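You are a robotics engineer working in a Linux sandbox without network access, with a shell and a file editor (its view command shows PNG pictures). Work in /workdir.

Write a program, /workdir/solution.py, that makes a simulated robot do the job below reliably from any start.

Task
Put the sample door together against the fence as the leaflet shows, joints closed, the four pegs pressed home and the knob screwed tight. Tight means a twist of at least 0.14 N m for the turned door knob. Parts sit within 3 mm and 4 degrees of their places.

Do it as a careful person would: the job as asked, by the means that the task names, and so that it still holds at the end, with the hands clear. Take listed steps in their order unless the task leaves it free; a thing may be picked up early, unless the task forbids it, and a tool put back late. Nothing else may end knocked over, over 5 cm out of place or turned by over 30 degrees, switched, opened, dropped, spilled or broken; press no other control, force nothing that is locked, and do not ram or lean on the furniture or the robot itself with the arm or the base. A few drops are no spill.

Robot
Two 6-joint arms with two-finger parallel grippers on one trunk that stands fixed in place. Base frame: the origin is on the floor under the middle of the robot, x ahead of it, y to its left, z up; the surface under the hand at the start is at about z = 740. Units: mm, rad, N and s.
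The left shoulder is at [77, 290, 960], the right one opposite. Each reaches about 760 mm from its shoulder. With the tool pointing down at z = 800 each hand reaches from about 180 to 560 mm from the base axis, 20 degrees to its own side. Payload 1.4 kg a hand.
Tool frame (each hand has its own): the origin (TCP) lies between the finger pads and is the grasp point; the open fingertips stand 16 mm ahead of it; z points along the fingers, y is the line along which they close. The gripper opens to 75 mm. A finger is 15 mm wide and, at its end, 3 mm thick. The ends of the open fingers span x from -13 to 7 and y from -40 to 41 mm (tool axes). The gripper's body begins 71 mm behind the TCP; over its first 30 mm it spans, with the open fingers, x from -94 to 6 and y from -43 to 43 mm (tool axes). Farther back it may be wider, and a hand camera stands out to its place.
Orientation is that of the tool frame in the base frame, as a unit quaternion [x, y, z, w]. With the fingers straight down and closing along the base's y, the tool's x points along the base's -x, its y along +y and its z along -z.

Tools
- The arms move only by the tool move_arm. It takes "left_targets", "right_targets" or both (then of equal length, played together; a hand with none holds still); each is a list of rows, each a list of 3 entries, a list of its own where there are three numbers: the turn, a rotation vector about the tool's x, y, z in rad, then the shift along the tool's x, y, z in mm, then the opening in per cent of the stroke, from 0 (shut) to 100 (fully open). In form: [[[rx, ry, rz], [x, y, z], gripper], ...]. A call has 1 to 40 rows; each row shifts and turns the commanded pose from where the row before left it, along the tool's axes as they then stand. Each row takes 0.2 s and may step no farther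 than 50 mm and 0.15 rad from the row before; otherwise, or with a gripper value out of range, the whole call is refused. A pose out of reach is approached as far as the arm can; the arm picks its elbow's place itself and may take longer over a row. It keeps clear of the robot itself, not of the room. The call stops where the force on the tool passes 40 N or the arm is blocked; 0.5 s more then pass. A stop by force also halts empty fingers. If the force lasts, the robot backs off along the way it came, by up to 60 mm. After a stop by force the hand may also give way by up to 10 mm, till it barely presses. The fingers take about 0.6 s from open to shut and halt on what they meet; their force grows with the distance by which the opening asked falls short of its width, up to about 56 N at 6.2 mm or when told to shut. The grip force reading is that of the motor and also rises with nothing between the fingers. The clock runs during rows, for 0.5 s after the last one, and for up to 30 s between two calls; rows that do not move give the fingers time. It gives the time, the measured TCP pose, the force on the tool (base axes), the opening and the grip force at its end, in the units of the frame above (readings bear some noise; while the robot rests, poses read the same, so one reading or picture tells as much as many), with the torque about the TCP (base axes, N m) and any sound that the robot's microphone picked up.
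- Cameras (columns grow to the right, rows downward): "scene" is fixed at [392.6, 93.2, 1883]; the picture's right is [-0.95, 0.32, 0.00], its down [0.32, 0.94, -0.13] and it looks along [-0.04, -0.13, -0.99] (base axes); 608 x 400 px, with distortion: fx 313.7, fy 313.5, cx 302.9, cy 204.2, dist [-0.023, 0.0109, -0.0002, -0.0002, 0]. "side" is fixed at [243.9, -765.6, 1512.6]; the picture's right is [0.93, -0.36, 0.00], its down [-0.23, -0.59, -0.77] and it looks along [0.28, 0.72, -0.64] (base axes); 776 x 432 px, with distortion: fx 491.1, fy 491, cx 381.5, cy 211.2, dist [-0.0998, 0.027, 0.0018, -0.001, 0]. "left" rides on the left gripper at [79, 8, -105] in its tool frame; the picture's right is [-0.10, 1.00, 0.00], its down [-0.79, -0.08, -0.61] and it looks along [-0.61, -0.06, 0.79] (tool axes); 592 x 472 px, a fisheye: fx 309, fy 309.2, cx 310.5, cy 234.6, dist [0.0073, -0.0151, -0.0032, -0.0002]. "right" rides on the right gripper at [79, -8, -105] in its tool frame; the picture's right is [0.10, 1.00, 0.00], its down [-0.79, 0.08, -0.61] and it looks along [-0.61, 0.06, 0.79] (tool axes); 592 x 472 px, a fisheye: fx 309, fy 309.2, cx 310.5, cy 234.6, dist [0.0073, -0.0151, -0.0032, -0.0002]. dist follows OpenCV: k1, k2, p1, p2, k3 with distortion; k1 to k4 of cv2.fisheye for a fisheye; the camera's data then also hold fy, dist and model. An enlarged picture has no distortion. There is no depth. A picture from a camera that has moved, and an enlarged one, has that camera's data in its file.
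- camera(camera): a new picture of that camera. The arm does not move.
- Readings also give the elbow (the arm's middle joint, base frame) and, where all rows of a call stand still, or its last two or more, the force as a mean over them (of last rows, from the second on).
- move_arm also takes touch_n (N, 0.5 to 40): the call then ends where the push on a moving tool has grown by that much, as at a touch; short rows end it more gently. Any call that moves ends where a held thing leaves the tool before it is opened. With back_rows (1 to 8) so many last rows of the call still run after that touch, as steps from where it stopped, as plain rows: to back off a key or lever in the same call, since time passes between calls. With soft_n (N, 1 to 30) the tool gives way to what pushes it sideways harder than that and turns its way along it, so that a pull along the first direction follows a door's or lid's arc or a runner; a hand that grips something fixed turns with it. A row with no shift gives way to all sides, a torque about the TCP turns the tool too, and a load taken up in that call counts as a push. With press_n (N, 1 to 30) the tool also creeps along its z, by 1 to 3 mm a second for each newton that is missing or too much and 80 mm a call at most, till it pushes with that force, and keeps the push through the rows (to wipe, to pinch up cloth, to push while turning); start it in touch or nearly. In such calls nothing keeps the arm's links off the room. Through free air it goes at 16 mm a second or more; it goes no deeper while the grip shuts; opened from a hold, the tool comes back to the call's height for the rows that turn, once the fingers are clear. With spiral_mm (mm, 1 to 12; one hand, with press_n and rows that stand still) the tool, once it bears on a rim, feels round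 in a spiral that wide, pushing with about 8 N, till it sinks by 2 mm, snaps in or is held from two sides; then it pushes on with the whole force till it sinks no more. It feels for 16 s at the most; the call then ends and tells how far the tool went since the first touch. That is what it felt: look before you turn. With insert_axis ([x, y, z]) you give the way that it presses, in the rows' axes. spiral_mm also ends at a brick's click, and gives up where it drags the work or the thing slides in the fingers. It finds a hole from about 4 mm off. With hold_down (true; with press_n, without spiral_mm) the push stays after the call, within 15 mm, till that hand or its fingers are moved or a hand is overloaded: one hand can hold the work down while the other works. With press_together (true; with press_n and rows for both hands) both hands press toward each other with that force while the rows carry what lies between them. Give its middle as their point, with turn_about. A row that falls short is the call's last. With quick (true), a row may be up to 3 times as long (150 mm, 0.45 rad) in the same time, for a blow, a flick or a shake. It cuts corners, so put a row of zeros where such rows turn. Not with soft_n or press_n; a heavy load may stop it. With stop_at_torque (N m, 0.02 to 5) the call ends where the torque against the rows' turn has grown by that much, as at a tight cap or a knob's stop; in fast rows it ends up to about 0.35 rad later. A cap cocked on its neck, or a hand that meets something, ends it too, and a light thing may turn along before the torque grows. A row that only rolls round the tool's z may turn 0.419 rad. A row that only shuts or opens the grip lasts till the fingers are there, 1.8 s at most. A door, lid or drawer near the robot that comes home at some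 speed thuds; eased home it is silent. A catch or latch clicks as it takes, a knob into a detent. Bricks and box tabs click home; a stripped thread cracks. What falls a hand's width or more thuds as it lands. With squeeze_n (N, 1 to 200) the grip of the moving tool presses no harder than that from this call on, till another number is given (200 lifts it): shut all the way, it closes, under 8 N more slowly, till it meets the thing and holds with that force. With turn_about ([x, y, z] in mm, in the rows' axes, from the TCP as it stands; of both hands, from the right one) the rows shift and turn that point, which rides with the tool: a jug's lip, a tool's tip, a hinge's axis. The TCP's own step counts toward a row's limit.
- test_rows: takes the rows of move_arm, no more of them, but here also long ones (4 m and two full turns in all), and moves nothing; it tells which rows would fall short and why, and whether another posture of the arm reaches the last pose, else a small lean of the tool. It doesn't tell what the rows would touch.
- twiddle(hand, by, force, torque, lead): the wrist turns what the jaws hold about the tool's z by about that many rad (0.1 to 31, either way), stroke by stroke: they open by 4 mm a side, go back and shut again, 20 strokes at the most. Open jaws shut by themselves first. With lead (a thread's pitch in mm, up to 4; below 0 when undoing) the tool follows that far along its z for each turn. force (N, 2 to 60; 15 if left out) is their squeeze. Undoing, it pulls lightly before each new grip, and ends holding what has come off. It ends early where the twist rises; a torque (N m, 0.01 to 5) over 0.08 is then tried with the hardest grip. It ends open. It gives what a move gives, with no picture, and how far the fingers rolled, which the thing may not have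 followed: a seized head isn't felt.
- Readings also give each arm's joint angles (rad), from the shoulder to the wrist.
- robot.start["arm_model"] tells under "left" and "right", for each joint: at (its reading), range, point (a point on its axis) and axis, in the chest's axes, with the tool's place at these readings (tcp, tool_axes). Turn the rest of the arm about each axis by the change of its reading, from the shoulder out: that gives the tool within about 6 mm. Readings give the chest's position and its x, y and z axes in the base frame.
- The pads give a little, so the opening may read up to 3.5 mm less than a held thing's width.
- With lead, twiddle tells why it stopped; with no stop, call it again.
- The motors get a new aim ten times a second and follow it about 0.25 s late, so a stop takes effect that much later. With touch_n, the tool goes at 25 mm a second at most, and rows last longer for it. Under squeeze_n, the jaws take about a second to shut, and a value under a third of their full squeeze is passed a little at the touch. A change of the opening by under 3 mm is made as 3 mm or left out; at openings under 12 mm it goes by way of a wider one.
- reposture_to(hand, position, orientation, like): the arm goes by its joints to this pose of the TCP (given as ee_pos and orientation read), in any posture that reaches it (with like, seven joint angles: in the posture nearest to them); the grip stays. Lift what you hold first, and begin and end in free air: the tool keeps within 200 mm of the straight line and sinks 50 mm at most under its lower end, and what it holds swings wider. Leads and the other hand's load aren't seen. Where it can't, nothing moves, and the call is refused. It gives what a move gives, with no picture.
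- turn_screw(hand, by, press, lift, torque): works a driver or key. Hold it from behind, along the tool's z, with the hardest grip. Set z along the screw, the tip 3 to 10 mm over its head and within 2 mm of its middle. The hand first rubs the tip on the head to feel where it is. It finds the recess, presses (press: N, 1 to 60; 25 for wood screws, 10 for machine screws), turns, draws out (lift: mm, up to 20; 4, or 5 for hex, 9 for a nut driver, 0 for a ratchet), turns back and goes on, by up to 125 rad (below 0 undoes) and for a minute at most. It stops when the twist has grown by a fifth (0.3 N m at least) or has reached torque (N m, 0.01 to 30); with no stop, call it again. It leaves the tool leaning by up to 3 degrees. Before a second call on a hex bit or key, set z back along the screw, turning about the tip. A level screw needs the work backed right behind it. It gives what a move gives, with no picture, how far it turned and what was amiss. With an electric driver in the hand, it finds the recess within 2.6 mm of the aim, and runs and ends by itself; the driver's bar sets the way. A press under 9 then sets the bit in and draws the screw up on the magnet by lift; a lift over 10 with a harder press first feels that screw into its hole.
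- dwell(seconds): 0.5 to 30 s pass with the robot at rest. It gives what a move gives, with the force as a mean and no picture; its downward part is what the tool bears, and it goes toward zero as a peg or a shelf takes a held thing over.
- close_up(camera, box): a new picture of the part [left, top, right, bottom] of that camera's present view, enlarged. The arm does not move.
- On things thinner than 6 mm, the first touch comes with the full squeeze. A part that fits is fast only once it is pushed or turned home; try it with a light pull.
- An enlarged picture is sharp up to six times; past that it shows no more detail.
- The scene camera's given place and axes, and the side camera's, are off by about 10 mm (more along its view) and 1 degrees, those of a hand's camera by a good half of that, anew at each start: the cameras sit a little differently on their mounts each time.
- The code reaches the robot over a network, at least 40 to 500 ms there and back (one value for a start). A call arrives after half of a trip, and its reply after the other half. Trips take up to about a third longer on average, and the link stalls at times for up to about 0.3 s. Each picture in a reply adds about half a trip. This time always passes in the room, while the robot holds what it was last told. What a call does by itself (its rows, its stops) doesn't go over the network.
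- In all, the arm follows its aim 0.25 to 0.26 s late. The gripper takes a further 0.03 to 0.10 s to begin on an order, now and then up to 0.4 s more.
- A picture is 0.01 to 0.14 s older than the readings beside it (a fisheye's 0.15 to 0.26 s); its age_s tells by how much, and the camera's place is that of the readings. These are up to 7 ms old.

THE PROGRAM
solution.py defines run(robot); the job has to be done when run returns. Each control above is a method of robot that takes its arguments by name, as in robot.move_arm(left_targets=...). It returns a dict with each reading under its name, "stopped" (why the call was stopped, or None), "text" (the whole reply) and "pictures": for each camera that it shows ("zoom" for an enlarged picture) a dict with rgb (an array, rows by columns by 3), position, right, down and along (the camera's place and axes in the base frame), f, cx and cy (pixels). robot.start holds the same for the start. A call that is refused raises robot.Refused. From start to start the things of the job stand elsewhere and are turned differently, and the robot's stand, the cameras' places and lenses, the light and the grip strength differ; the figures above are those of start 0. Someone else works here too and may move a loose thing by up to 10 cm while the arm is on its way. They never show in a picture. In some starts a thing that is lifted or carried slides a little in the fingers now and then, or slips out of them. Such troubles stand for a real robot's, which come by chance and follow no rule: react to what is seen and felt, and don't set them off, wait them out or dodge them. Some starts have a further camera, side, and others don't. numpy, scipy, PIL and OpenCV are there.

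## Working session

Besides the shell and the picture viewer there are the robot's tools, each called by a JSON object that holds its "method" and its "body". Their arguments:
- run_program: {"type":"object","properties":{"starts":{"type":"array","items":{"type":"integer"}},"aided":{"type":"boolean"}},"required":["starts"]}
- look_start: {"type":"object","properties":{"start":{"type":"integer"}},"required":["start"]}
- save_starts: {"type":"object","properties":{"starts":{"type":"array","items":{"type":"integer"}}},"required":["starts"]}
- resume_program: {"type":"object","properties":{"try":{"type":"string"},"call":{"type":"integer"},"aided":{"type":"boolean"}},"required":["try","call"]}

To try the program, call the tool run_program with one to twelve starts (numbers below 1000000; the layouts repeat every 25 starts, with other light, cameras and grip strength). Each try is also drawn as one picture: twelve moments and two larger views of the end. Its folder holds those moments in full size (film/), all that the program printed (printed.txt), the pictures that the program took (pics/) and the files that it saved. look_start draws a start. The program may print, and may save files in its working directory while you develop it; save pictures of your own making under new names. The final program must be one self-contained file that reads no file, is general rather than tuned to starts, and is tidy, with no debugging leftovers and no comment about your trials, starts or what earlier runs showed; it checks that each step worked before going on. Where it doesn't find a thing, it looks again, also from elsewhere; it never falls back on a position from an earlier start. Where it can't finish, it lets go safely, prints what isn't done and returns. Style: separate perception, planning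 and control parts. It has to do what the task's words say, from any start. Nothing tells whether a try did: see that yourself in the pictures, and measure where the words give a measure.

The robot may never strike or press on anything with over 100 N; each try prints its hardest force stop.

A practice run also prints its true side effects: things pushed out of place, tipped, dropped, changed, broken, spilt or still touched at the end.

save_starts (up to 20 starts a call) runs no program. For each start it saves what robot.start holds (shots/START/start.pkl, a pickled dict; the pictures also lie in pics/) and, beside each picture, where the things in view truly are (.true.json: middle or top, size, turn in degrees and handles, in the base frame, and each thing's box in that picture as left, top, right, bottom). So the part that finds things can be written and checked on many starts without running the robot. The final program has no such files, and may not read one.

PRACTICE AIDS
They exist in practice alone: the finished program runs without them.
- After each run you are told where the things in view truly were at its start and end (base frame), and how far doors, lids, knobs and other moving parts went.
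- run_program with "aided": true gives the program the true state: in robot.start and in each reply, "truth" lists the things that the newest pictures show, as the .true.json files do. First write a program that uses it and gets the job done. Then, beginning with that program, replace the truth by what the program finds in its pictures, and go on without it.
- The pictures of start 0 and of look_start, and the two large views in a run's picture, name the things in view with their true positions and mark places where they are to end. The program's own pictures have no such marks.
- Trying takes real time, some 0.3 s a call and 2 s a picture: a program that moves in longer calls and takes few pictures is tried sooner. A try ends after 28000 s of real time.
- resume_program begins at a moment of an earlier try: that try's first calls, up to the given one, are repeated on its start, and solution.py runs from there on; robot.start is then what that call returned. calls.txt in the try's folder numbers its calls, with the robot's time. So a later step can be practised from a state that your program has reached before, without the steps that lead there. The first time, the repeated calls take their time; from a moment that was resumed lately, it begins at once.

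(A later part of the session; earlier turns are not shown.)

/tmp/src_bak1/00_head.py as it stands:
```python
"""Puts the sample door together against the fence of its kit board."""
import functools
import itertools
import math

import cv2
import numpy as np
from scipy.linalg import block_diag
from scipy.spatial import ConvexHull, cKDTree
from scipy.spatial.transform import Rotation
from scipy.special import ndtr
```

```bash
cd /workdir && wc -l src/* dev/*.py && nproc
```

```text
    14 src/00_head.py
    84 src/10_geometry.py
   208 src/20_models.py
   375 src/30_vision.py
   173 src/35_search.py
   189 src/38_bench.py
   373 src/40_planning.py
   427 src/50_arm.py
   327 src/60_skills.py
   176 src/70_job.py
    41 dev/bundle.py
   168 dev/core0.py
    10 dev/devlog.py
     4 dev/ed.py
    62 dev/explib.py
    44 dev/finger.py
    53 dev/finger2.py
    89 dev/harness.py
    30 dev/kin.py
    10 dev/lagdata.py
    27 dev/lagfit.py
    36 dev/lib.py
     8 dev/mont.py
    17 dev/ortho.py
    19 dev/plot.py
     3 dev/sol_full.py
    15 dev/t1.py
    16 dev/t2.py
    17 dev/t3.py
    35 dev/t4.py
    23 dev/t5.py
    22 dev/t6.py
    21 dev/t7.py
    19 dev/t_hand.py
    31 dev/t_search.py
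  3166 total
2
```

```bash
cd /workdir && cat src/00_head.py src/10_geometry.py src/20_models.py
```

```text
"""Puts the sample door together against the fence of its kit board."""
import collections
import contextlib
import functools
import itertools
import math

import cv2
import numpy as np
from scipy.linalg import block_diag
from scipy.spatial import ConvexHull, cKDTree
from scipy.spatial.transform import Rotation
from scipy.special import ndtr

# ----------------------------------------------------------------------------
# Geometry (mm, rad; a pose is a 4 x 4 matrix)
# ----------------------------------------------------------------------------

def rotation(vector):
    return Rotation.from_rotvec(np.array(vector, float)).as_matrix()


def rotation_vector(matrix):
    return Rotation.from_matrix(matrix).as_rotvec()


def pose(place=(0, 0, 0), turn=None):
    out = np.eye(4)
    out[:3, 3] = place
    if turn is not None:
        out[:3, :3] = turn
    return out


def flat(x, y, yaw=0.0, z=0.0):
    """A level pose."""
    return pose((x, y, z), rotation((0, 0, yaw)))


def inverse(p):
    return pose(-p[:3, :3].T @ p[:3, 3], p[:3, :3].T)


def carry(p, points):
    return np.asarray(points, float) @ p[:3, :3].T + p[:3, 3]


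def nudge(p, step):
    """Shift a pose and turn it about its own origin, both along the outer axes."""
    return pose(p[:3, 3] + step[:3], rotation(step[3:]) @ p[:3, :3])


def shifted(p, x=0.0, y=0.0, z=0.0):
    return pose(p[:3, 3] + (x, y, z), p[:3, :3])


def gap(a, b):
    """The step that nudges pose a to pose b."""
    return np.r_[b[:3, 3] - a[:3, 3], rotation_vector(b[:3, :3] @ a[:3, :3].T)]


def blend(a, b, share):
    return nudge(a, share * gap(a, b))


def twice(turn):
    """Applies a turn to both halves of a step."""
    return np.kron(np.eye(2), turn)


def yaw_of(p):
    return math.atan2(p[1, 0] - p[0, 1], p[0, 0] + p[1, 1])


def heading(tool):
    """The yaw of a hand that points about down: 0 with the fingers closing along y."""
    return math.atan2(-tool[0, 1], tool[1, 1])


def lean_of(p):
    return math.acos(np.clip(p[2, 2], -1, 1))


def wrap(angle):
    return (angle + math.pi) % (2 * math.pi) - math.pi


def unit(v):
    v = np.asarray(v, float)
    return v / np.maximum(np.linalg.norm(v, axis=-1, keepdims=True), 1e-12)


def spread(shift, turn_deg, lift=None, lean_deg=None):
    """Standard deviations of a pose: sideways, upward, leaning and about the vertical."""
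    lift = shift if lift is None else lift
    lean = math.radians(turn_deg if lean_deg is None else lean_deg)
    return np.array([shift, shift, lift, lean, lean, math.radians(turn_deg)])


# ----------------------------------------------------------------------------
# Perception: what the things look like
#
# Places are given in the kit's frame: the origin lies in the middle of the kit
# board's top, x points at the fence, y to the left and z up.
# ----------------------------------------------------------------------------

PINE, CEDAR, WALNUT, FELT, BLACK, STEEL, UNKNOWN, TABLE, DESK_MAT = range(9)

KIT_HALF = np.array([147.5, 430.0])
KIT_HEIGHT = 17.0
TABLE_HEIGHT = 740.0
FENCE_X = 131.0
HOLDER_Y = -375.0
HOLDER_XS = (5.0, 43.0, 81.0, 119.0)
THICKNESS = 18.0
HOLE_INSET = 6.0
HOLE_Y = 110.0
PEG_LENGTH = 35.0
PEG_FOOT = 2.0
STUD_TOP = 29.0
KNOB_HEIGHT = 28.0
FLAT_PARTS = ("grooved stile", "tongued stile", "rail", "board")
ROUND_PARTS = ("peg", "knob")


class Solid:
    """A convex piece of one material."""

    def __init__(self, corners, material):
        self.corners = np.array(corners, float)
        self.material = material
        hull = ConvexHull(self.corners)
        _, first, face = np.unique(hull.equations.round(4) + 0.0, axis=0,
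                                   return_index=True, return_inverse=True)
        face = face.ravel()
        self.planes = hull.equations[first]
        self.edges = sorted({tuple(sorted(set(hull.simplices[a]) & set(hull.simplices[b])))
                             for a, neighbours in enumerate(hull.neighbors)
                             for b in neighbours if face[a] != face[b]})


class Shape:
    """Convex pieces and round marks (x, y, z, radius), with points along all their edges."""

    def __init__(self, solids, marks=(), step=2.5):
        self.solids = solids
        points, tangents = [], []
        for solid in solids:
            for a, b in solid.edges:
                run = solid.corners[b] - solid.corners[a]
                length = np.linalg.norm(run)
                count = max(1, int(length / step)) if length > 1 else 0
                points += [solid.corners[a] + run * (k + 0.5) / count for k in range(count)]
                tangents += [run / length] * count
        plain = len(points)
        for x, y, z, radius in marks:
            for angle in np.arange(12) * math.pi / 6:
                points.append((x + radius * math.cos(angle), y + radius * math.sin(angle), z))
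                tangents.append((-math.sin(angle), math.cos(angle), 0))
        self.points = np.array(points)
        self.tangents = np.array(tangents)
        self.marked = np.arange(len(points)) >= plain
        self.corners = np.vstack([solid.corners for solid in solids])
        self.low = self.corners.min(axis=0)
        self.high = self.corners.max(axis=0)
        self.middle = (self.low + self.high) / 2


def box(xs, ys, zs):
    return list(itertools.product(xs, ys, zs))


def both(value):
    return (-value, value)


def mirrored(corners, x=1, y=1):
    return np.array(corners, float) * (x, y, 1)


def turned(profile, sides=20):
    """Corners of a round piece, from its (radius, height) profile."""
    angles = np.arange(sides) * 2 * math.pi / sides
    grow = 2 / (1 + math.cos(math.pi / sides))
    return [(grow * r * math.cos(a), grow * r * math.sin(a), z) for r, z in profile for a in angles]


def kit_shape():
    x, y = KIT_HALF
    solids = [Solid(box(both(x), both(y), (-16, -0.05)), PINE),
              Solid(box(both(x - 0.4), both(y - 0.4), (-1, 0)), FELT),
              Solid(box((FENCE_X, 145), both(146), (0, 14)), PINE),
              Solid(box((-10, 134), (HOLDER_Y - 15, HOLDER_Y + 15), (0, 14)), PINE)]
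    solids += [Solid(box((102, FENCE_X), (131 * side, 146 * side), (0, 14)), PINE) for side in both(1)]
    screws = [(a, b * side, 14, 3) for side in both(1) for a, b in ((138.5, 90), (108, 138.5), (126, 138.5))]
    return Shape(solids, screws, step=4)


def stile_shape(tongued):
    """Long along y. The mortises open toward +x in the tongued stile, toward -x in the grooved one."""
    slot = (5.4, 12.6)
    pieces = [box(both(19), both(130), (0, slot[0])), box(both(19), both(130), (slot[1], THICKNESS)),
              box(both(19), (122.4, 130), slot), box(both(19), (-130, -122.4), slot),
              box((-19, -9), both(122.4), slot), box((-9, 19 if tongued else 12), both(97.6), slot)]
    facing = 1 if tongued else -1
    solids = [Solid(mirrored(piece, x=facing), PINE) for piece in pieces]
    if tongued:
        solids.append(Solid(box((19, 22.5), both(91), (6, 12)) + box((24,), both(91), (7.5, 10.5)), PINE))
        solids.append(Solid(turned([(2, THICKNESS), (2, STUD_TOP - 0.6), (1.4, STUD_TOP)], 12), STEEL))
    return Shape(solids, [(facing * HOLE_INSET, y, THICKNESS, 4.25) for y in both(HOLE_Y)])


def rail_shape():
    """Long along x, with the groove toward +y."""
    tenon = box((72, 96), (-11, 13), (6, 12)) + box((99,), (-9, 11), (7.5, 10.5))
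    pieces = [box(both(72), both(19), (0, 5.2)), box(both(72), both(19), (12.8, THICKNESS)),
              box(both(72), (-19, 13), (5.2, 12.8)), tenon, mirrored(tenon, x=-1)]
    return Shape([Solid(piece, PINE) for piece in pieces], [(x, 1, 12, 4.7) for x in both(85)])


def board_shape():
    """Long along y, with the tongue toward +x."""
    def face(inner, shoulder, outer):
        return (box(both(18), both(90.5), (inner, shoulder)) + box(both(16.8), both(91.7), (inner, shoulder))
                + box(both(16.5), both(91.7), (outer,)))
    tongue = box((-12, 21.5), both(96.6), (6, 12)) + box((23,), both(95.1), (7.5, 10.5))
    return Shape([Solid(piece, CEDAR) for piece in (face(12.6, 16.5, THICKNESS), face(5.4, 1.5, 0), tongue)])


@functools.lru_cache(maxsize=None)
def finger_shape(opening):
    """Both fingers, in the tool's frame."""
    tip = box((-6.1, 6.5), (-0.6, 1.9), (16,))
    kink = box((-29.5, 7.1), (0.2, 6.3), (-11.4,))
    root = box((-67.5, 7.2), (3.2, 23), (-52,))
    return Shape([Solid(mirrored(np.add(piece, (0, opening / 2, 0)), y=side), BLACK)
                  for piece in (tip + kink, kink + root) for side in both(1)], step=1.5)


SHAPES = {
    "kit": kit_shape(),
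    "grooved stile": stile_shape(False),
    "tongued stile": stile_shape(True),
    "rail": rail_shape(),
    "board": board_shape(),
    "peg": Shape([Solid(turned([(3.4, 0), (4, 0.6), (4, PEG_LENGTH - 0.6), (3.4, PEG_LENGTH)], 16), WALNUT)]),
    "knob": Shape([Solid(turned([(11, 0), (11, 12.5)]), WALNUT),
                   Solid(turned([(11, 12.5), (15.5, 16), (15.5, 25), (12, KNOB_HEIGHT)]), WALNUT)]),
    "palm": Shape([Solid(box((-110, 14), both(70), (-110, -54)), BLACK)], step=500),
}


class Body:
    """A shape at a pose, and how far that pose may be off (in its own axes)."""

    def __init__(self, kind, place, doubt=None, shape=None):
        self.kind = kind
        self.shape = shape or SHAPES[kind]
        self.pose = place
        self.doubt = doubt

    @property
    def middle(self):
        return carry(self.pose, self.shape.middle)

    @property
    def bottom(self):
        return carry(self.pose, self.shape.corners)[:, 2].min()

    @property
    def covariance(self):
        axes = twice(self.pose[:3, :3])
        return axes * self.doubt ** 2 @ axes.T


def cast(bodies, origin, directions):
    """What rays meet first: distance, index of the body, material and the surface's normal."""
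    count = len(directions)
    reach = np.full(count, 1e5)
    owner = np.full(count, -1)
    material = np.full(count, UNKNOWN)
    normal = np.tile((0.0, 0.0, 1.0), (count, 1))
    for index, body in enumerate(bodies):
        start = carry(inverse(body.pose), origin)
        local = directions @ body.pose[:3, :3]
        local[local == 0] = 1e-9
        low, high = (body.shape.low - start) / local, (body.shape.high - start) / local
        near = np.flatnonzero(np.minimum(low, high).max(axis=1) < np.maximum(low, high).min(axis=1))
        for solid in body.shape.solids if len(near) else ():
            slope = local[near] @ solid.planes[:, :3].T
            slope[slope == 0] = 1e-9
            distance = -(solid.planes[:, :3] @ start + solid.planes[:, 3]) / slope
            entries = np.where(slope < 0, distance, -np.inf)
            entry = entries.max(axis=1)
            hit = (entry > 0) & (entry < np.where(slope > 0, distance, np.inf).min(axis=1)) & (entry < reach[near])
            rays = near[hit]
            reach[rays], owner[rays], material[rays] = entry[hit], index, solid.material
            normal[rays] = solid.planes[entries[hit].argmax(axis=1), :3] @ body.pose[:3, :3].T
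    return reach, owner, material, normal


def depth_in(body, points):
    """How deep points lie in a body; below 0, at least how far outside."""
    local = carry(inverse(body.pose), points)
    return np.max([-(local @ solid.planes[:, :3].T + solid.planes[:, 3]).max(axis=-1)
                   for solid in body.shape.solids], axis=0)
```

```bash
cd /workdir && cat src/30_vision.py src/38_bench.py
```

```text
# ----------------------------------------------------------------------------
# Perception: fitting the shapes to a picture
# ----------------------------------------------------------------------------

# Brightness, red over blue and red over green (logarithms, against the felt),
# each with its spread, for lit and for shaded faces.
TONES = {
    PINE: (((0.55, 0.3, 0.16), (0.22, 0.06, 0.03)), ((-0.1, 0.42, 0.2), (0.35, 0.1, 0.05))),
    CEDAR: (((0.1, 0.75, 0.47), (0.25, 0.13, 0.08)), ((-0.6, 0.8, 0.5), (0.35, 0.16, 0.09))),
    WALNUT: (((-0.15, 0.4, 0.3), (0.2, 0.09, 0.045)), ((-0.85, 0.53, 0.34), (0.35, 0.13, 0.07))),
    FELT: (((0, 0, 0), (0.25, 0.06, 0.04)), ((-0.4, 0.04, 0.02), (0.3, 0.08, 0.045))),
    BLACK: (((-0.65, 0.11, 0.11), (0.25, 0.08, 0.05)), ((-1.1, 0.2, 0.16), (0.3, 0.16, 0.09))),
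    STEEL: (((0.2, 0.05, 0.08), (1.0, 1.0, 1.0)),),
    UNKNOWN: (((0.2, 0.2, 0.15), (0.7, 0.3, 0.18)),),
    TABLE: (((0.45, 0.44, 0.245), (0.25, 0.07, 0.035)),),
    DESK_MAT: (((-0.25, 0.0, -0.12), (0.25, 0.07, 0.045)),),
}
LIT_TONES = np.array([TONES[material][0][0] for material in sorted(TONES)])
TO_TONE = np.array([[1 / 3, 1 / 3, 1 / 3], [1, 0, -1], [1, -1, 0]], np.float32)
WHITE = math.log(255 + 6)
FISHEYE_RADIUS = 312
EDGE_NOISE = 1.5


def sample(image, pixels):
    """Interpolated values of an image at an array of (column, row) places."""
    places = pixels.reshape(-1, 2).astype(np.float32)
    padded = np.vstack([places, np.zeros((-len(places) % 1024 + 1024, 2), np.float32)]).reshape(-1, 1024, 2)
    values = cv2.remap(image, padded, None, cv2.INTER_LINEAR, borderMode=cv2.BORDER_REPLICATE)
    return values.reshape(-1, *image.shape[2:])[:len(places)].reshape(*pixels.shape[:-1], *image.shape[2:])


def stated_pose(picture):
    axes = np.stack([picture["right"], picture["down"], picture["along"]], axis=1)
    return pose(picture["position"], Rotation.from_matrix(axes).as_matrix())


class View:
    """A picture with its lens, the camera's pose and that pose's covariance.

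    Riders are bodies that move with the camera, such as the fingers and what they hold.
    """

    def __init__(self, picture, place, covariance, riders=()):
        self.rgb = np.asarray(picture["rgb"])[..., :3].astype(np.float32)
        self.size = np.array(self.rgb.shape[1::-1])
        self.focus = np.array([picture["f"], picture.get("fy", picture["f"])])
        self.centre = np.array([picture["cx"], picture["cy"]])
        self.distortion = picture.get("dist")
        self.fisheye = picture.get("model") == "fisheye"
        self.pose = place
        self.covariance = covariance
        self.riders = list(riders)
        self.smooth = cv2.GaussianBlur(self.rgb, (0, 0), 0.6)
        self.tone = np.log(self.smooth + 6) @ TO_TONE.T
        self.felt = None
        self.belief = {}

    def move(self, place):
        change = place @ inverse(self.pose)
        for rider in self.riders:
            rider.pose = change @ rider.pose
        self.pose = place
        return change

    def pixels(self, points):
        local = carry(inverse(self.pose), points)
        across, ahead, k = local[..., :2], local[..., 2:], self.distortion
        if self.fisheye:
            radius = np.maximum(np.linalg.norm(across, axis=-1, keepdims=True), 1e-9)
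            angle = np.arctan2(radius, ahead)
            bent = angle * np.polyval([*k[::-1], 1], np.minimum(angle, 1.3) ** 2)
            return across * bent / radius * self.focus + self.centre
        plane = np.clip(across / np.maximum(ahead, 1e-3), -1.5, 1.5)
        if k is not None:
            x, y = plane[..., 0], plane[..., 1]
            square = x * x + y * y
            scale = 1 + square * (k[0] + square * (k[1] + square * k[4]))
            plane = np.stack([x * scale + 2 * k[2] * x * y + k[3] * (square + 2 * x * x),
                              y * scale + k[2] * (square + 2 * y * y) + 2 * k[3] * x * y], axis=-1)
        return plane * self.focus + self.centre

    def shows(self, pixels, margin=4):
        inside = np.all((pixels > margin) & (pixels < self.size - 1 - margin), axis=-1)
        if self.fisheye:
            inside &= np.linalg.norm(pixels - self.centre, axis=-1) < FISHEYE_RADIUS - margin
        return inside

    def rays(self, pixels):
        """Directions through about these pixels."""
        plane = (pixels - self.centre) / self.focus
        radius = np.linalg.norm(plane, axis=-1, keepdims=True)
        ahead = radius / np.tan(np.maximum(radius, 1e-6)) if self.fisheye else np.ones_like(radius)
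        return unit(np.concatenate([plane, ahead], axis=-1)) @ self.pose[:3, :3].T

    def slopes(self, points):
        """How the pixels of points change as these move along x, y and z."""
        here = self.pixels(points)
        return np.stack([(self.pixels(points + 0.01 * axis) - here) / 0.01 for axis in np.eye(3)], axis=-1)

    def grid(self, bodies, low, high, count):
        """What a grid of rays in a box of pixels meets: points, index of the body, material."""
        low, high = np.maximum(low, 0), np.minimum(high, self.size)
        stride = max(1.0, math.sqrt(np.prod(np.maximum(high - low, 1)) / count))
        columns, rows = np.meshgrid(np.arange(low[0], high[0], stride), np.arange(low[1], high[1], stride))
        pixels = np.stack([columns.ravel(), rows.ravel()], axis=-1)
        rays = self.rays(pixels[self.shows(pixels)])
        reach, owner, material, _ = cast(bodies, self.pose[:3, 3], rays)
        return self.pose[:3, 3] + rays * reach[:, None], owner, material

    def exposed(self, kinds):
        """A material's tones, and what becomes of the lit one where the picture is too bright for it."""
        mean, width = np.array(kinds[0])
        bright = np.linalg.solve(TO_TONE, self.felt + mean + (0.12, 0, 0))
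        if bright.max() <= WHITE:
            return kinds
        glaring = TO_TONE @ np.minimum(bright, WHITE) - self.felt
        return (*kinds, (glaring, width + 0.25 * np.abs(glaring - mean)))

    def balance(self, bodies, fallback=None):
        """Take the felt's colour from where it should show, and judge each pixel's material by it."""
        points, _, material = self.grid(bodies, np.zeros(2), self.size, 3000)
        self.felt = fallback
        if (material == FELT).sum() > 150 or (fallback is None and (material == FELT).any()):
            tones = sample(self.tone, self.pixels(points[material == FELT]))
            cool = tones[tones[:, 2] <= np.median(tones[:, 2]) + 0.04]
            self.felt = np.median(cool, axis=0)
        if self.felt is None:
            self.felt = np.median(self.tone.reshape(-1, 3), axis=0)
        tone = cv2.GaussianBlur(self.tone, (0, 0), 0.8) - np.float32(self.felt)
        likelihood = dict.fromkeys(TONES, 0)
        for material, kinds in TONES.items():
            for mean, width in self.exposed(kinds):
                misfit = np.square((tone - np.float32(mean)) / np.float32(width)) @ np.full(3, -0.5, np.float32)
                likelihood[material] += np.exp(misfit) / np.float32(np.prod(width))
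        total = sum(likelihood.values()) + 1e-6
        self.belief = {material: value / total for material, value in likelihood.items()}


def motion(points, pivot):
    """How points move as a pose about the pivot is nudged: one 3 x 6 matrix each."""
    turning = np.stack([np.cross(axis, points - pivot) for axis in np.eye(3)], axis=-1)
    return np.concatenate([np.broadcast_to(np.eye(3), turning.shape), turning], axis=-1)


def best_step(view, points, maps, layer, pivot, covariance, sign):
    """The likeliest nudge that lays points on high values of their maps (cross-entropy search)."""
    random = np.random.default_rng(0)
    prior = np.linalg.inv(covariance)
    step, cloud = np.zeros(6), covariance
    for size in (900, 400, 300, 200, 200, 150, 150):
        change = nudge(pose(pivot), step) @ pose(-pivot)
        moved = carry(change if sign > 0 else inverse(change), points)
        slopes = sign * view.slopes(moved) @ motion(moved, pivot + step[:3])
        trials = random.multivariate_normal(np.zeros(6), cloud, size)
        offsets = (trials @ slopes.reshape(-1, 6).T).reshape(size, -1, 2)
        blur = float(np.clip(0.25 * offsets.std(axis=0).mean(), 0.6, 8))
        pixels = view.pixels(moved) + offsets
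        score = np.zeros(size)
        for index in np.unique(layer):
            chosen = pixels[:, layer == index]
            values = sample(cv2.GaussianBlur(maps[index], (0, 0), blur), chosen)
            score += np.where(view.shows(chosen, 0), values, 0.5).sum(axis=1)
        steps = step + trials
        score = score / len(points) - 0.002 * np.einsum("ni,ij,nj->n", steps, prior, steps)
        elite = steps[np.argsort(-score)[:max(15, size // 20)]]
        step, cloud = elite.mean(axis=0), 1.3 * np.cov(elite.T) + 0.1 * cloud
    return step


def thinned(groups, count):
    """Indices of about count points from each of several boolean selections."""
    random = np.random.default_rng(0)
    return np.concatenate([random.permutation(np.flatnonzero(group))[:count] for group in groups])


def place_camera(view, bodies):
    """Move the camera roughly to where the colours of the picture match the bodies."""
    points, owner, material = view.grid(bodies, np.zeros(2), view.size, 9000)
    fixed = np.isin(owner, [index for index, body in enumerate(bodies) if body not in view.riders])
    wood = fixed & (material < FELT)
    chosen = thinned([wood, fixed & (material == FELT)], 600)
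    if wood.sum() > 20:
        hidden = view.belief[BLACK] * 0.5
        maps = {kind: view.belief[kind] + hidden for kind in range(BLACK)}
        step = best_step(view, points[chosen], maps, material[chosen], view.pose[:3, 3], view.covariance, -1)
        view.move(nudge(view.pose, step))


def surroundings(view, bodies, body, border, count=2500):
    """Points on a body and round its outline as the view has them, and which are which."""
    outline = view.pixels(carry(body.pose, body.shape.points))
    points, owner, material = view.grid(bodies, outline.min(axis=0) - border, outline.max(axis=0) + border, count)
    own = body.shape.solids[0].material
    index = bodies.index(body)
    if not len(points):
        return points, np.zeros(0, bool), np.zeros(0, bool)
    rim, nearest = cKDTree(outline).query(view.pixels(points))
    hiding = [i for i, other in enumerate(bodies) if other.kind in ("fingers", "palm")]
    around = (owner != index) & (material != own) & (rim < border) & ~np.isin(owner, hiding)
    eye = view.pose[:3, 3]
    depth = np.linalg.norm(carry(body.pose, body.shape.points[nearest]) - eye, axis=1)
    points = np.where(around[:, None], eye + unit(points - eye) * depth[:, None], points)
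    return points, (owner == index) & (material == own), around


def pixel_doubt(view, points, pivot, covariance):
    slopes = view.slopes(points) @ motion(points, pivot)
    return float(np.sqrt(np.median(np.einsum("nik,kl,nil->n", slopes, covariance, slopes))))


def place_body(view, bodies, body):
    """Move a doubtful body roughly to where the picture shows its colour."""
    covariance = body.covariance
    corners = carry(body.pose, body.shape.points)
    corners = corners[view.shows(view.pixels(corners))]
    doubt = pixel_doubt(view, corners, body.pose[:3, 3], covariance) if len(corners) > 10 else 0
    if doubt < 2:
        return
    points, inside, around = surroundings(view, bodies, body, float(np.clip(1.5 * doubt, 6, 25)))
    if inside.sum() > 20:
        chosen = thinned([inside, around], 350)
        belief = view.belief[body.shape.solids[0].material]
        step = best_step(view, points[chosen], [1 - belief, belief], inside[chosen].astype(int),
                         body.pose[:3, 3], covariance, 1)
        body.pose = nudge(body.pose, step)


def standing_out(view, bodies, body):
    """By how much more a body's colour shows on it than round it, from 0 to 1; None if it is out of sight."""
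    points, inside, around = surroundings(view, bodies, body, 7, 1500)
    if inside.sum() < 12:
        return None
    belief = sample(view.belief[body.shape.solids[0].material], view.pixels(points))
    return float(max(0.0, belief[inside].mean() - belief[around].sum() / max(around.sum(), 1)))


def expected_tone(bodies, eye, rays):
    """The tone, distance and material that rays should meet."""
    reach, owner, material, normal = cast(bodies, eye, rays)
    light = 0.5 + 0.5 * np.clip(normal[:, 2], 0, 1)
    for index in np.unique(owner[material <= CEDAR]):
        chosen = np.flatnonzero(owner == index)
        spots = eye + rays[chosen] * reach[chosen, None] + 0.4 * normal[chosen]
        covered = depth_in(bodies[index], spots[None] + np.array([[[0, 0, 4]], [[0, 0, 8.5]]])).max(axis=0) > 0
        light[chosen[covered]] = 0.25
    tone = LIT_TONES[material]
    tone[:, 0] += np.log(light)
    return tone, reach, material


class Edges:
    """The points of the bodies' edges that a view should show, with the step in tone across each."""

    def __init__(self, view, bodies, wanted):
        eye = view.pose[:3, 3]
        found = []
        for index, body in enumerate(bodies):
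            if body in wanted:
                points = carry(body.pose, body.shape.points)
                ahead = (points - eye) @ view.pose[:3, 2] > 20
                chosen = np.flatnonzero(view.shows(view.pixels(points), 6) & ahead)
                found.append((np.full(len(chosen), index), body.shape.points[chosen], points[chosen],
                              body.shape.tangents[chosen] @ body.pose[:3, :3].T, body.shape.marked[chosen]))
        owner, local, points, tangents, marked = (np.concatenate(column) for column in zip(*found))
        sight = points - eye
        distance = np.linalg.norm(sight, axis=1)
        across = np.cross(unit(sight), tangents)
        near = cast(bodies, eye, unit(sight))[0] > distance - 1.5
        keep = near & (np.linalg.norm(across, axis=1) > 0.25)
        owner, local, sight, across, distance, marked = (
            column[keep] for column in (owner, local, sight, unit(across), distance, marked))
        (tone_a, reach_a, kind_a), (tone_b, reach_b, kind_b) = (
            expected_tone(bodies, eye, unit(sight + side * across)) for side in (0.25, -0.25))
        self.contrast = tone_a - tone_b
        strength = np.linalg.norm(self.contrast, axis=1)
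        self.unsigned = marked | ((np.maximum(kind_a, kind_b) >= STEEL) & (kind_a != BLACK) & (kind_b != BLACK))
        self.strength = np.where(self.unsigned, 0.4, strength)
        slack = np.array([4.0 if body.kind in ROUND_PARTS else 1.5 for body in bodies])[owner]
        keep = (np.abs(np.minimum(reach_a, reach_b) - distance) < slack) & (marked | (strength > 0.12))
        keep &= (kind_a != BLACK) | (kind_b != BLACK)
        self.owner, self.local, self.across = owner[keep], local[keep], across[keep]
        self.contrast, self.unsigned, self.strength = self.contrast[keep], self.unsigned[keep], self.strength[keep]

    def points(self, bodies):
        points = np.empty_like(self.local)
        for index in np.unique(self.owner):
            points[self.owner == index] = carry(bodies[index].pose, self.local[self.owner == index])
        return points

    def match(self, view, points, radius):
        """For each point: pixels per mm across its edge, how far off the picture's edge lies, and if one is there."""
        slopes = view.slopes(points)
        sight = points - view.pose[:3, 3]
        along = unit(np.einsum("nij,nj->ni", slopes, np.cross(self.across, sight)))
        normal = along[:, ::-1] * (-1, 1)
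        normal *= np.sign(np.einsum("ni,nij,nj->n", normal, slopes, self.across))[:, None]
        steps = np.arange(-radius - 1, radius + 1.01, 0.5)
        lines = view.pixels(points)[:, None] + steps[:, None] * normal[:, None]
        tone, colour = (np.gradient(sum(sample(image, lines + side * along[:, None]) for side in (-1, 0, 1)), axis=1)
                        * 2 / 3 for image in (view.tone, view.smooth))
        steep = np.linalg.norm(colour, axis=2)
        fitting = np.where(self.unsigned[:, None], 0.7 * np.linalg.norm(tone, axis=2),
                           np.einsum("nki,ni->nk", tone, unit(self.contrast)))
        peak = (steep[:, 1:-1] >= steep[:, :-2]) & (steep[:, 1:-1] > steep[:, 2:])
        merit = np.minimum(fitting[:, 1:-1], 0.25 * self.strength[:, None]) * np.exp(-(steps[1:-1] / radius) ** 2)
        best = np.where(peak, merit, 0).argmax(axis=1) + 1
        rows = np.arange(len(best))
        before, top, after = steep[rows, best - 1], steep[rows, best], steep[rows, best + 1]
        offset = steps[best] + 0.25 * (before - after) / np.minimum(before - 2 * top + after, -1e-6)
        there = peak[rows, best - 1] & (fitting[rows, best] > 0.015 + 0.04 * self.strength)
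        return np.einsum("ni,nij->nj", normal, slopes), np.clip(offset, -radius - 1, radius + 1), there


class Fit:
    """Moves the camera and the doubtful bodies till their edges lie on the picture's.

    Afterwards it holds the camera's covariance, each moved body's doubt, and
    for each body how many edge points it has in view and the share that was met.
    """

    def __init__(self, view, bodies, wanted, priors, radii=(7, 4, 2.5, 2)):
        free = [body for body in wanted if body.doubt is not None]
        priors = dict(priors)
        information = block_diag(*(np.linalg.inv(item.covariance) for item in [view] + free))
        for turn, radius in enumerate(radii):
            if turn % 2 == 0:
                edges = Edges(view, bodies, wanted)
            points = edges.points(bodies)
            gain, offset, there = edges.match(view, points, radius)
            rows = np.zeros((len(points), len(information)))
            fixed = np.isin(edges.owner, [i for i, body in enumerate(bodies) if body not in view.riders])
            rows[fixed, :6] = -np.einsum("ni,nij->nj", gain[fixed], motion(points[fixed], view.pose[:3, 3]))
            for slot, body in enumerate(free, 1):
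                own = edges.owner == bodies.index(body)
                rows[own, 6 * slot:6 * slot + 6] = np.einsum("ni,nij->nj", gain[own], motion(points[own], body.pose[:3, 3]))
            drift = np.concatenate([gap(priors.get(item, item.pose), item.pose) for item in [view] + free])
            step = np.zeros(len(information))
            for width in np.geomspace(radius / 2, radius / 4, 6):
                weight = there * np.minimum(edges.strength / 0.6, 1) / (1 + ((offset - rows @ step) / width) ** 2) ** 2
                normal = rows.T @ (rows * weight[:, None]) / EDGE_NOISE ** 2 + information
                step = np.linalg.solve(normal, rows.T @ (weight * offset) / EDGE_NOISE ** 2 - information @ drift)
            for slot, item in enumerate([view] + free):
                priors.setdefault(item, item.pose)
                if slot:
                    item.pose = nudge(item.pose, step[6 * slot:6 * slot + 6])
            change = view.move(nudge(view.pose, step[:6]))
            priors.update({rider: change @ priors[rider] for rider in view.riders if rider in priors})
        covariance = np.linalg.inv(normal)
        met = there & (np.abs(offset - rows @ step) < 0.8)
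        self.covariance = covariance[:6, :6]
        axes = block_diag(np.eye(6), *(twice(body.pose[:3, :3]) for body in free))
        self.doubts = dict(zip(free, np.sqrt(np.diag(axes.T @ covariance @ axes)).reshape(-1, 6)[1:]))
        self.counts = {body: int((edges.owner == bodies.index(body)).sum()) for body in wanted}
        self.shares = {body: met[edges.owner == bodies.index(body)].sum() / max(self.counts[body], 1) for body in wanted}
        self.count = int(fixed.sum())
        self.share = met[fixed].sum() / max(self.count, 1)


def hand_bodies(tool, opening):
    return [Body("fingers", tool, shape=finger_shape(round(opening * 4) / 4)), Body("palm", tool)]


def fit_mount(picture, mount, covariance, opening, felt):
    """Where a hand's camera truly sits in the tool's frame, judged by the outline of the fingers."""
    view = View(picture, mount, covariance)
    bodies = hand_bodies(np.eye(4), opening)
    view.balance([], felt)
    points, inside, around = surroundings(view, bodies, bodies[0], 22, 9000)
    chosen = thinned([inside, around], 600)
    maps = [1 - view.belief[BLACK], view.belief[BLACK]]
    view.move(nudge(mount, best_step(view, points[chosen], maps, inside[chosen].astype(int),
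                                     mount[:3, 3], covariance, -1)))
    return view, Fit(view, bodies, bodies[:1], {view: mount})

# ----------------------------------------------------------------------------
# Perception: keeping track of the bench
# ----------------------------------------------------------------------------

LIKELY_KIT = flat(485, -30, 0, TABLE_HEIGHT + KIT_HEIGHT)
LEAST_DOUBT = level_doubt(0.3, 0.12)
STILL_THERE = 0.28


class Trouble(Exception):
    """A step didn't work out."""


def is_level(body):
    return body.doubt[3] < 0.01


def is_upright(place):
    return lean_of(place) < 0.4


def trued(place):
    """A round thing's pose. If it lies, it is rolled about its own axis till its x points down."""
    if is_upright(place) or place[2, 2] < -0.9:
        return place
    across = unit(np.cross((0, 0, 1), place[:3, 2]))
    return pose(place[:3, 3], np.stack([np.cross(across, place[:3, 2]), across, place[:3, 2]], axis=1))


class Bench:
    """Where the kit and its parts are, as the cameras have shown them."""

    def __init__(self, robot):
        self.robot = robot
        self.kit = Body("kit", np.eye(4))
        self.parts = []
        self.fastened = []
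        self.frame = LIKELY_KIT
        self.felt = {}
        self.stale = True

    @property
    def bodies(self):
        return [self.kit] + self.parts

    def others(self, *parts):
        return [body for body in self.bodies if body not in parts]

    def of_kind(self, kind):
        return [part for part in self.parts if part.kind == kind]

    def missing(self, kind):
        return LOOSE_PARTS[kind] - len(self.of_kind(kind))

    def unsettle(self):
        """After a push, any part of the door may have moved a little."""
        for part in self.parts:
            if abs(part.middle[1]) < 140:
                part.doubt = np.maximum(part.doubt, level_doubt(1.2, 1))

    def overview(self):
        """Enlarged views of the kit and the table round it from the scene camera."""
        picture = self.robot.camera(camera="scene")["pictures"]["scene"]
        whole = find_kit(picture, self.frame)
        if whole is None:
            raise Trouble("the kit board doesn't show in the scene camera")
        self.frame = stated_pose(picture) @ inverse(whole.pose)
        views = []
        for y in (-310, 0, 310):
            corners = whole.pixels(np.array(box((-230, 190), (y - 190, y + 190), (0,)), float))
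            limits = np.r_[np.maximum(corners.min(axis=0), 0), np.minimum(corners.max(axis=0), whole.size - 1)]
            picture = self.robot.close_up(camera="scene", box=[int(limit) for limit in limits])["pictures"]["zoom"]
            place = inverse(self.frame) @ stated_pose(picture)
            view = View(picture, place, about_origin(place, np.diag(spread(2, 0.2, 4, 0.3) ** 2)))
            view.balance([self.kit], whole.felt)
            Fit(view, self.bodies, [self.kit], {}, (5, 4, 3, 2))
            views.append(view)
        return views

    def survey(self):
        """With both hands empty and out of the way, check the known parts and find the missing ones."""
        views = self.overview()
        known, self.parts, unsure = self.parts, [], []
        holder = [Body("peg", flat(x, HOLDER_Y, 0, PEG_FOOT), level_doubt(0.5, 0.01)) for x in HOLDER_XS]
        for part in known or [Body("grooved stile", flat(FENCE_X - 19, 0), level_doubt(2, 1))] + holder:
            view, rest = clearest(views, part.middle), [self.kit] + [other for other in known if other is not part]
            seen = Body(part.kind, part.pose, np.maximum(part.doubt, level_doubt(1.5, 1)))
            if examine(view, rest, seen) > STILL_THERE:
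                if np.linalg.norm(seen.middle - part.middle) > 2:
                    part.pose, part.doubt = seen.pose, seen.doubt
                self.parts.append(part)
            elif part in self.fastened:
                self.parts.append(part)
            elif (standing_out(view, rest + [part], part) or 0) > 0.4:
                unsure.append(part)
        self.find_missing(views)
        for part in unsure:
            if self.missing(part.kind) and not any(overlap(part, other) for other in self.parts):
                self.parts.append(part)
        self.stale = False

    def find_missing(self, views):
        for kind in LOOSE_PARTS:
            if self.missing(kind):
                self.parts += search(views, self.bodies, kind, self.missing(kind))

    def hand_view(self, arm):
        """A picture from a hand, set where the arm's calibration has it."""
        picture = arm.picture()
        if arm.mount is None:
            rough = View(picture, arm.tool @ arm.stated_mount, None)
            rough.balance(self.bodies + hand_bodies(arm.tool, arm.opening))
            arm.mount = fit_mount(picture, arm.stated_mount, np.diag(spread(6, 0.4) ** 2), arm.opening, rough.felt)[0].pose
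        camera, covariance = arm.calibration.expect(arm.joints, arm.play, arm.mount)
        view = View(picture, camera, covariance, hand_bodies(arm.tool, arm.opening))
        if arm.held:
            arm.held.pose = arm.tool @ arm.hold
            view.riders.append(arm.held)
        view.balance(self.bodies + view.riders, self.felt.get(arm.side))
        return view

    def align(self, view, unsure):
        """Fit a hand's camera, and the parts, to its picture."""
        bodies = self.bodies + view.riders
        wanted = [body for body in bodies if body.kind not in ("fingers", "palm")]
        priors = {item: item.pose for item in [view] + wanted}
        ahead = carry(view.pose, [[0, 0, 150]])
        if pixel_doubt(view, ahead, view.pose[:3, 3], view.covariance) > 5:
            place_camera(view, bodies)
            view.balance(bodies, view.felt)
            priors.update({rider: rider.pose for rider in view.riders})
        for body in unsure:
            place_body(view, bodies, body)
        return Fit(view, bodies, wanted, priors)

    def look(self, arm, *unsure):
        """Look through a hand's camera. This corrects the arm's calibration, the parts in view and the one held."""
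        view = self.hand_view(arm)
        unsure = [*unsure, arm.held] if arm.held else unsure
        before = {body: body.pose for body in self.parts + view.riders}
        expected, covariance = view.pose, view.covariance
        for widening in (1, 3, 8):
            view.covariance = covariance * widening ** 2
            fit = self.align(view, unsure)
            if fit.share > 0.4:
                break
            view.pose = expected
            for body, place in before.items():
                body.pose = place
        else:
            raise Trouble(f"the kit doesn't show as expected in the {arm.side} camera")
        arm.calibration.learn(view.pose, fit.covariance)
        self.felt[arm.side] = view.felt
        if arm.held:
            if arm.held.kind in ROUND_PARTS and arm.held.doubt[2] > 1:
                eye, distance = view.pose[:3, 3], np.linalg.norm((arm.hold - arm.mount)[:3, 3])
                arm.held.pose = pose(eye + distance * unit(arm.held.pose[:3, 3] - eye), arm.held.pose[:3, :3])
            arm.hold = inverse(view.pose @ inverse(arm.mount)) @ arm.held.pose
        for part in self.parts:
            if fit.counts[part] > 100 and fit.shares[part] < 0.4:
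                self.follow(view, part, fit.shares[part])
            elif fit.shares[part] > 0.3 and is_level(part):
                part.doubt = np.maximum(fit.doubts[part], LEAST_DOUBT)
        return view, fit

    def follow(self, view, part, share):
        """Look near by for a part that fits badly where it was."""
        seen = Body(part.kind, part.pose, np.maximum(part.doubt, level_doubt(6, 3)))
        score = examine(view, self.others(part), seen)
        if score > max(FOUND, share + 0.1):
            part.pose, part.doubt = seen.pose, np.maximum(part.doubt, level_doubt(1, 0.5))
        elif share < 0.2:
            self.stale = True

    def inspect(self, arm, part):
        """Look at a part before touching it: is it there, and which way round?"""
        part.doubt = np.maximum(part.doubt, level_doubt(2, 1.5))
        view, _ = self.look(arm, part)
        options = [Body(part.kind, part.pose, np.maximum(part.doubt, level_doubt(2, 1.5)))]
        if part.kind in FLAT_PARTS:
            options.append(reversed_body(options[0]))
        scores = [examine(view, self.others(part), option) for option in options]
        if max(scores) < STILL_THERE:
            raise Trouble(f"the {part.kind} isn't where it was")
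        if scores[-1] > scores[0]:
            part.pose = options[-1].pose
        if part.kind in ROUND_PARTS:
            part.pose = trued(part.pose)
```

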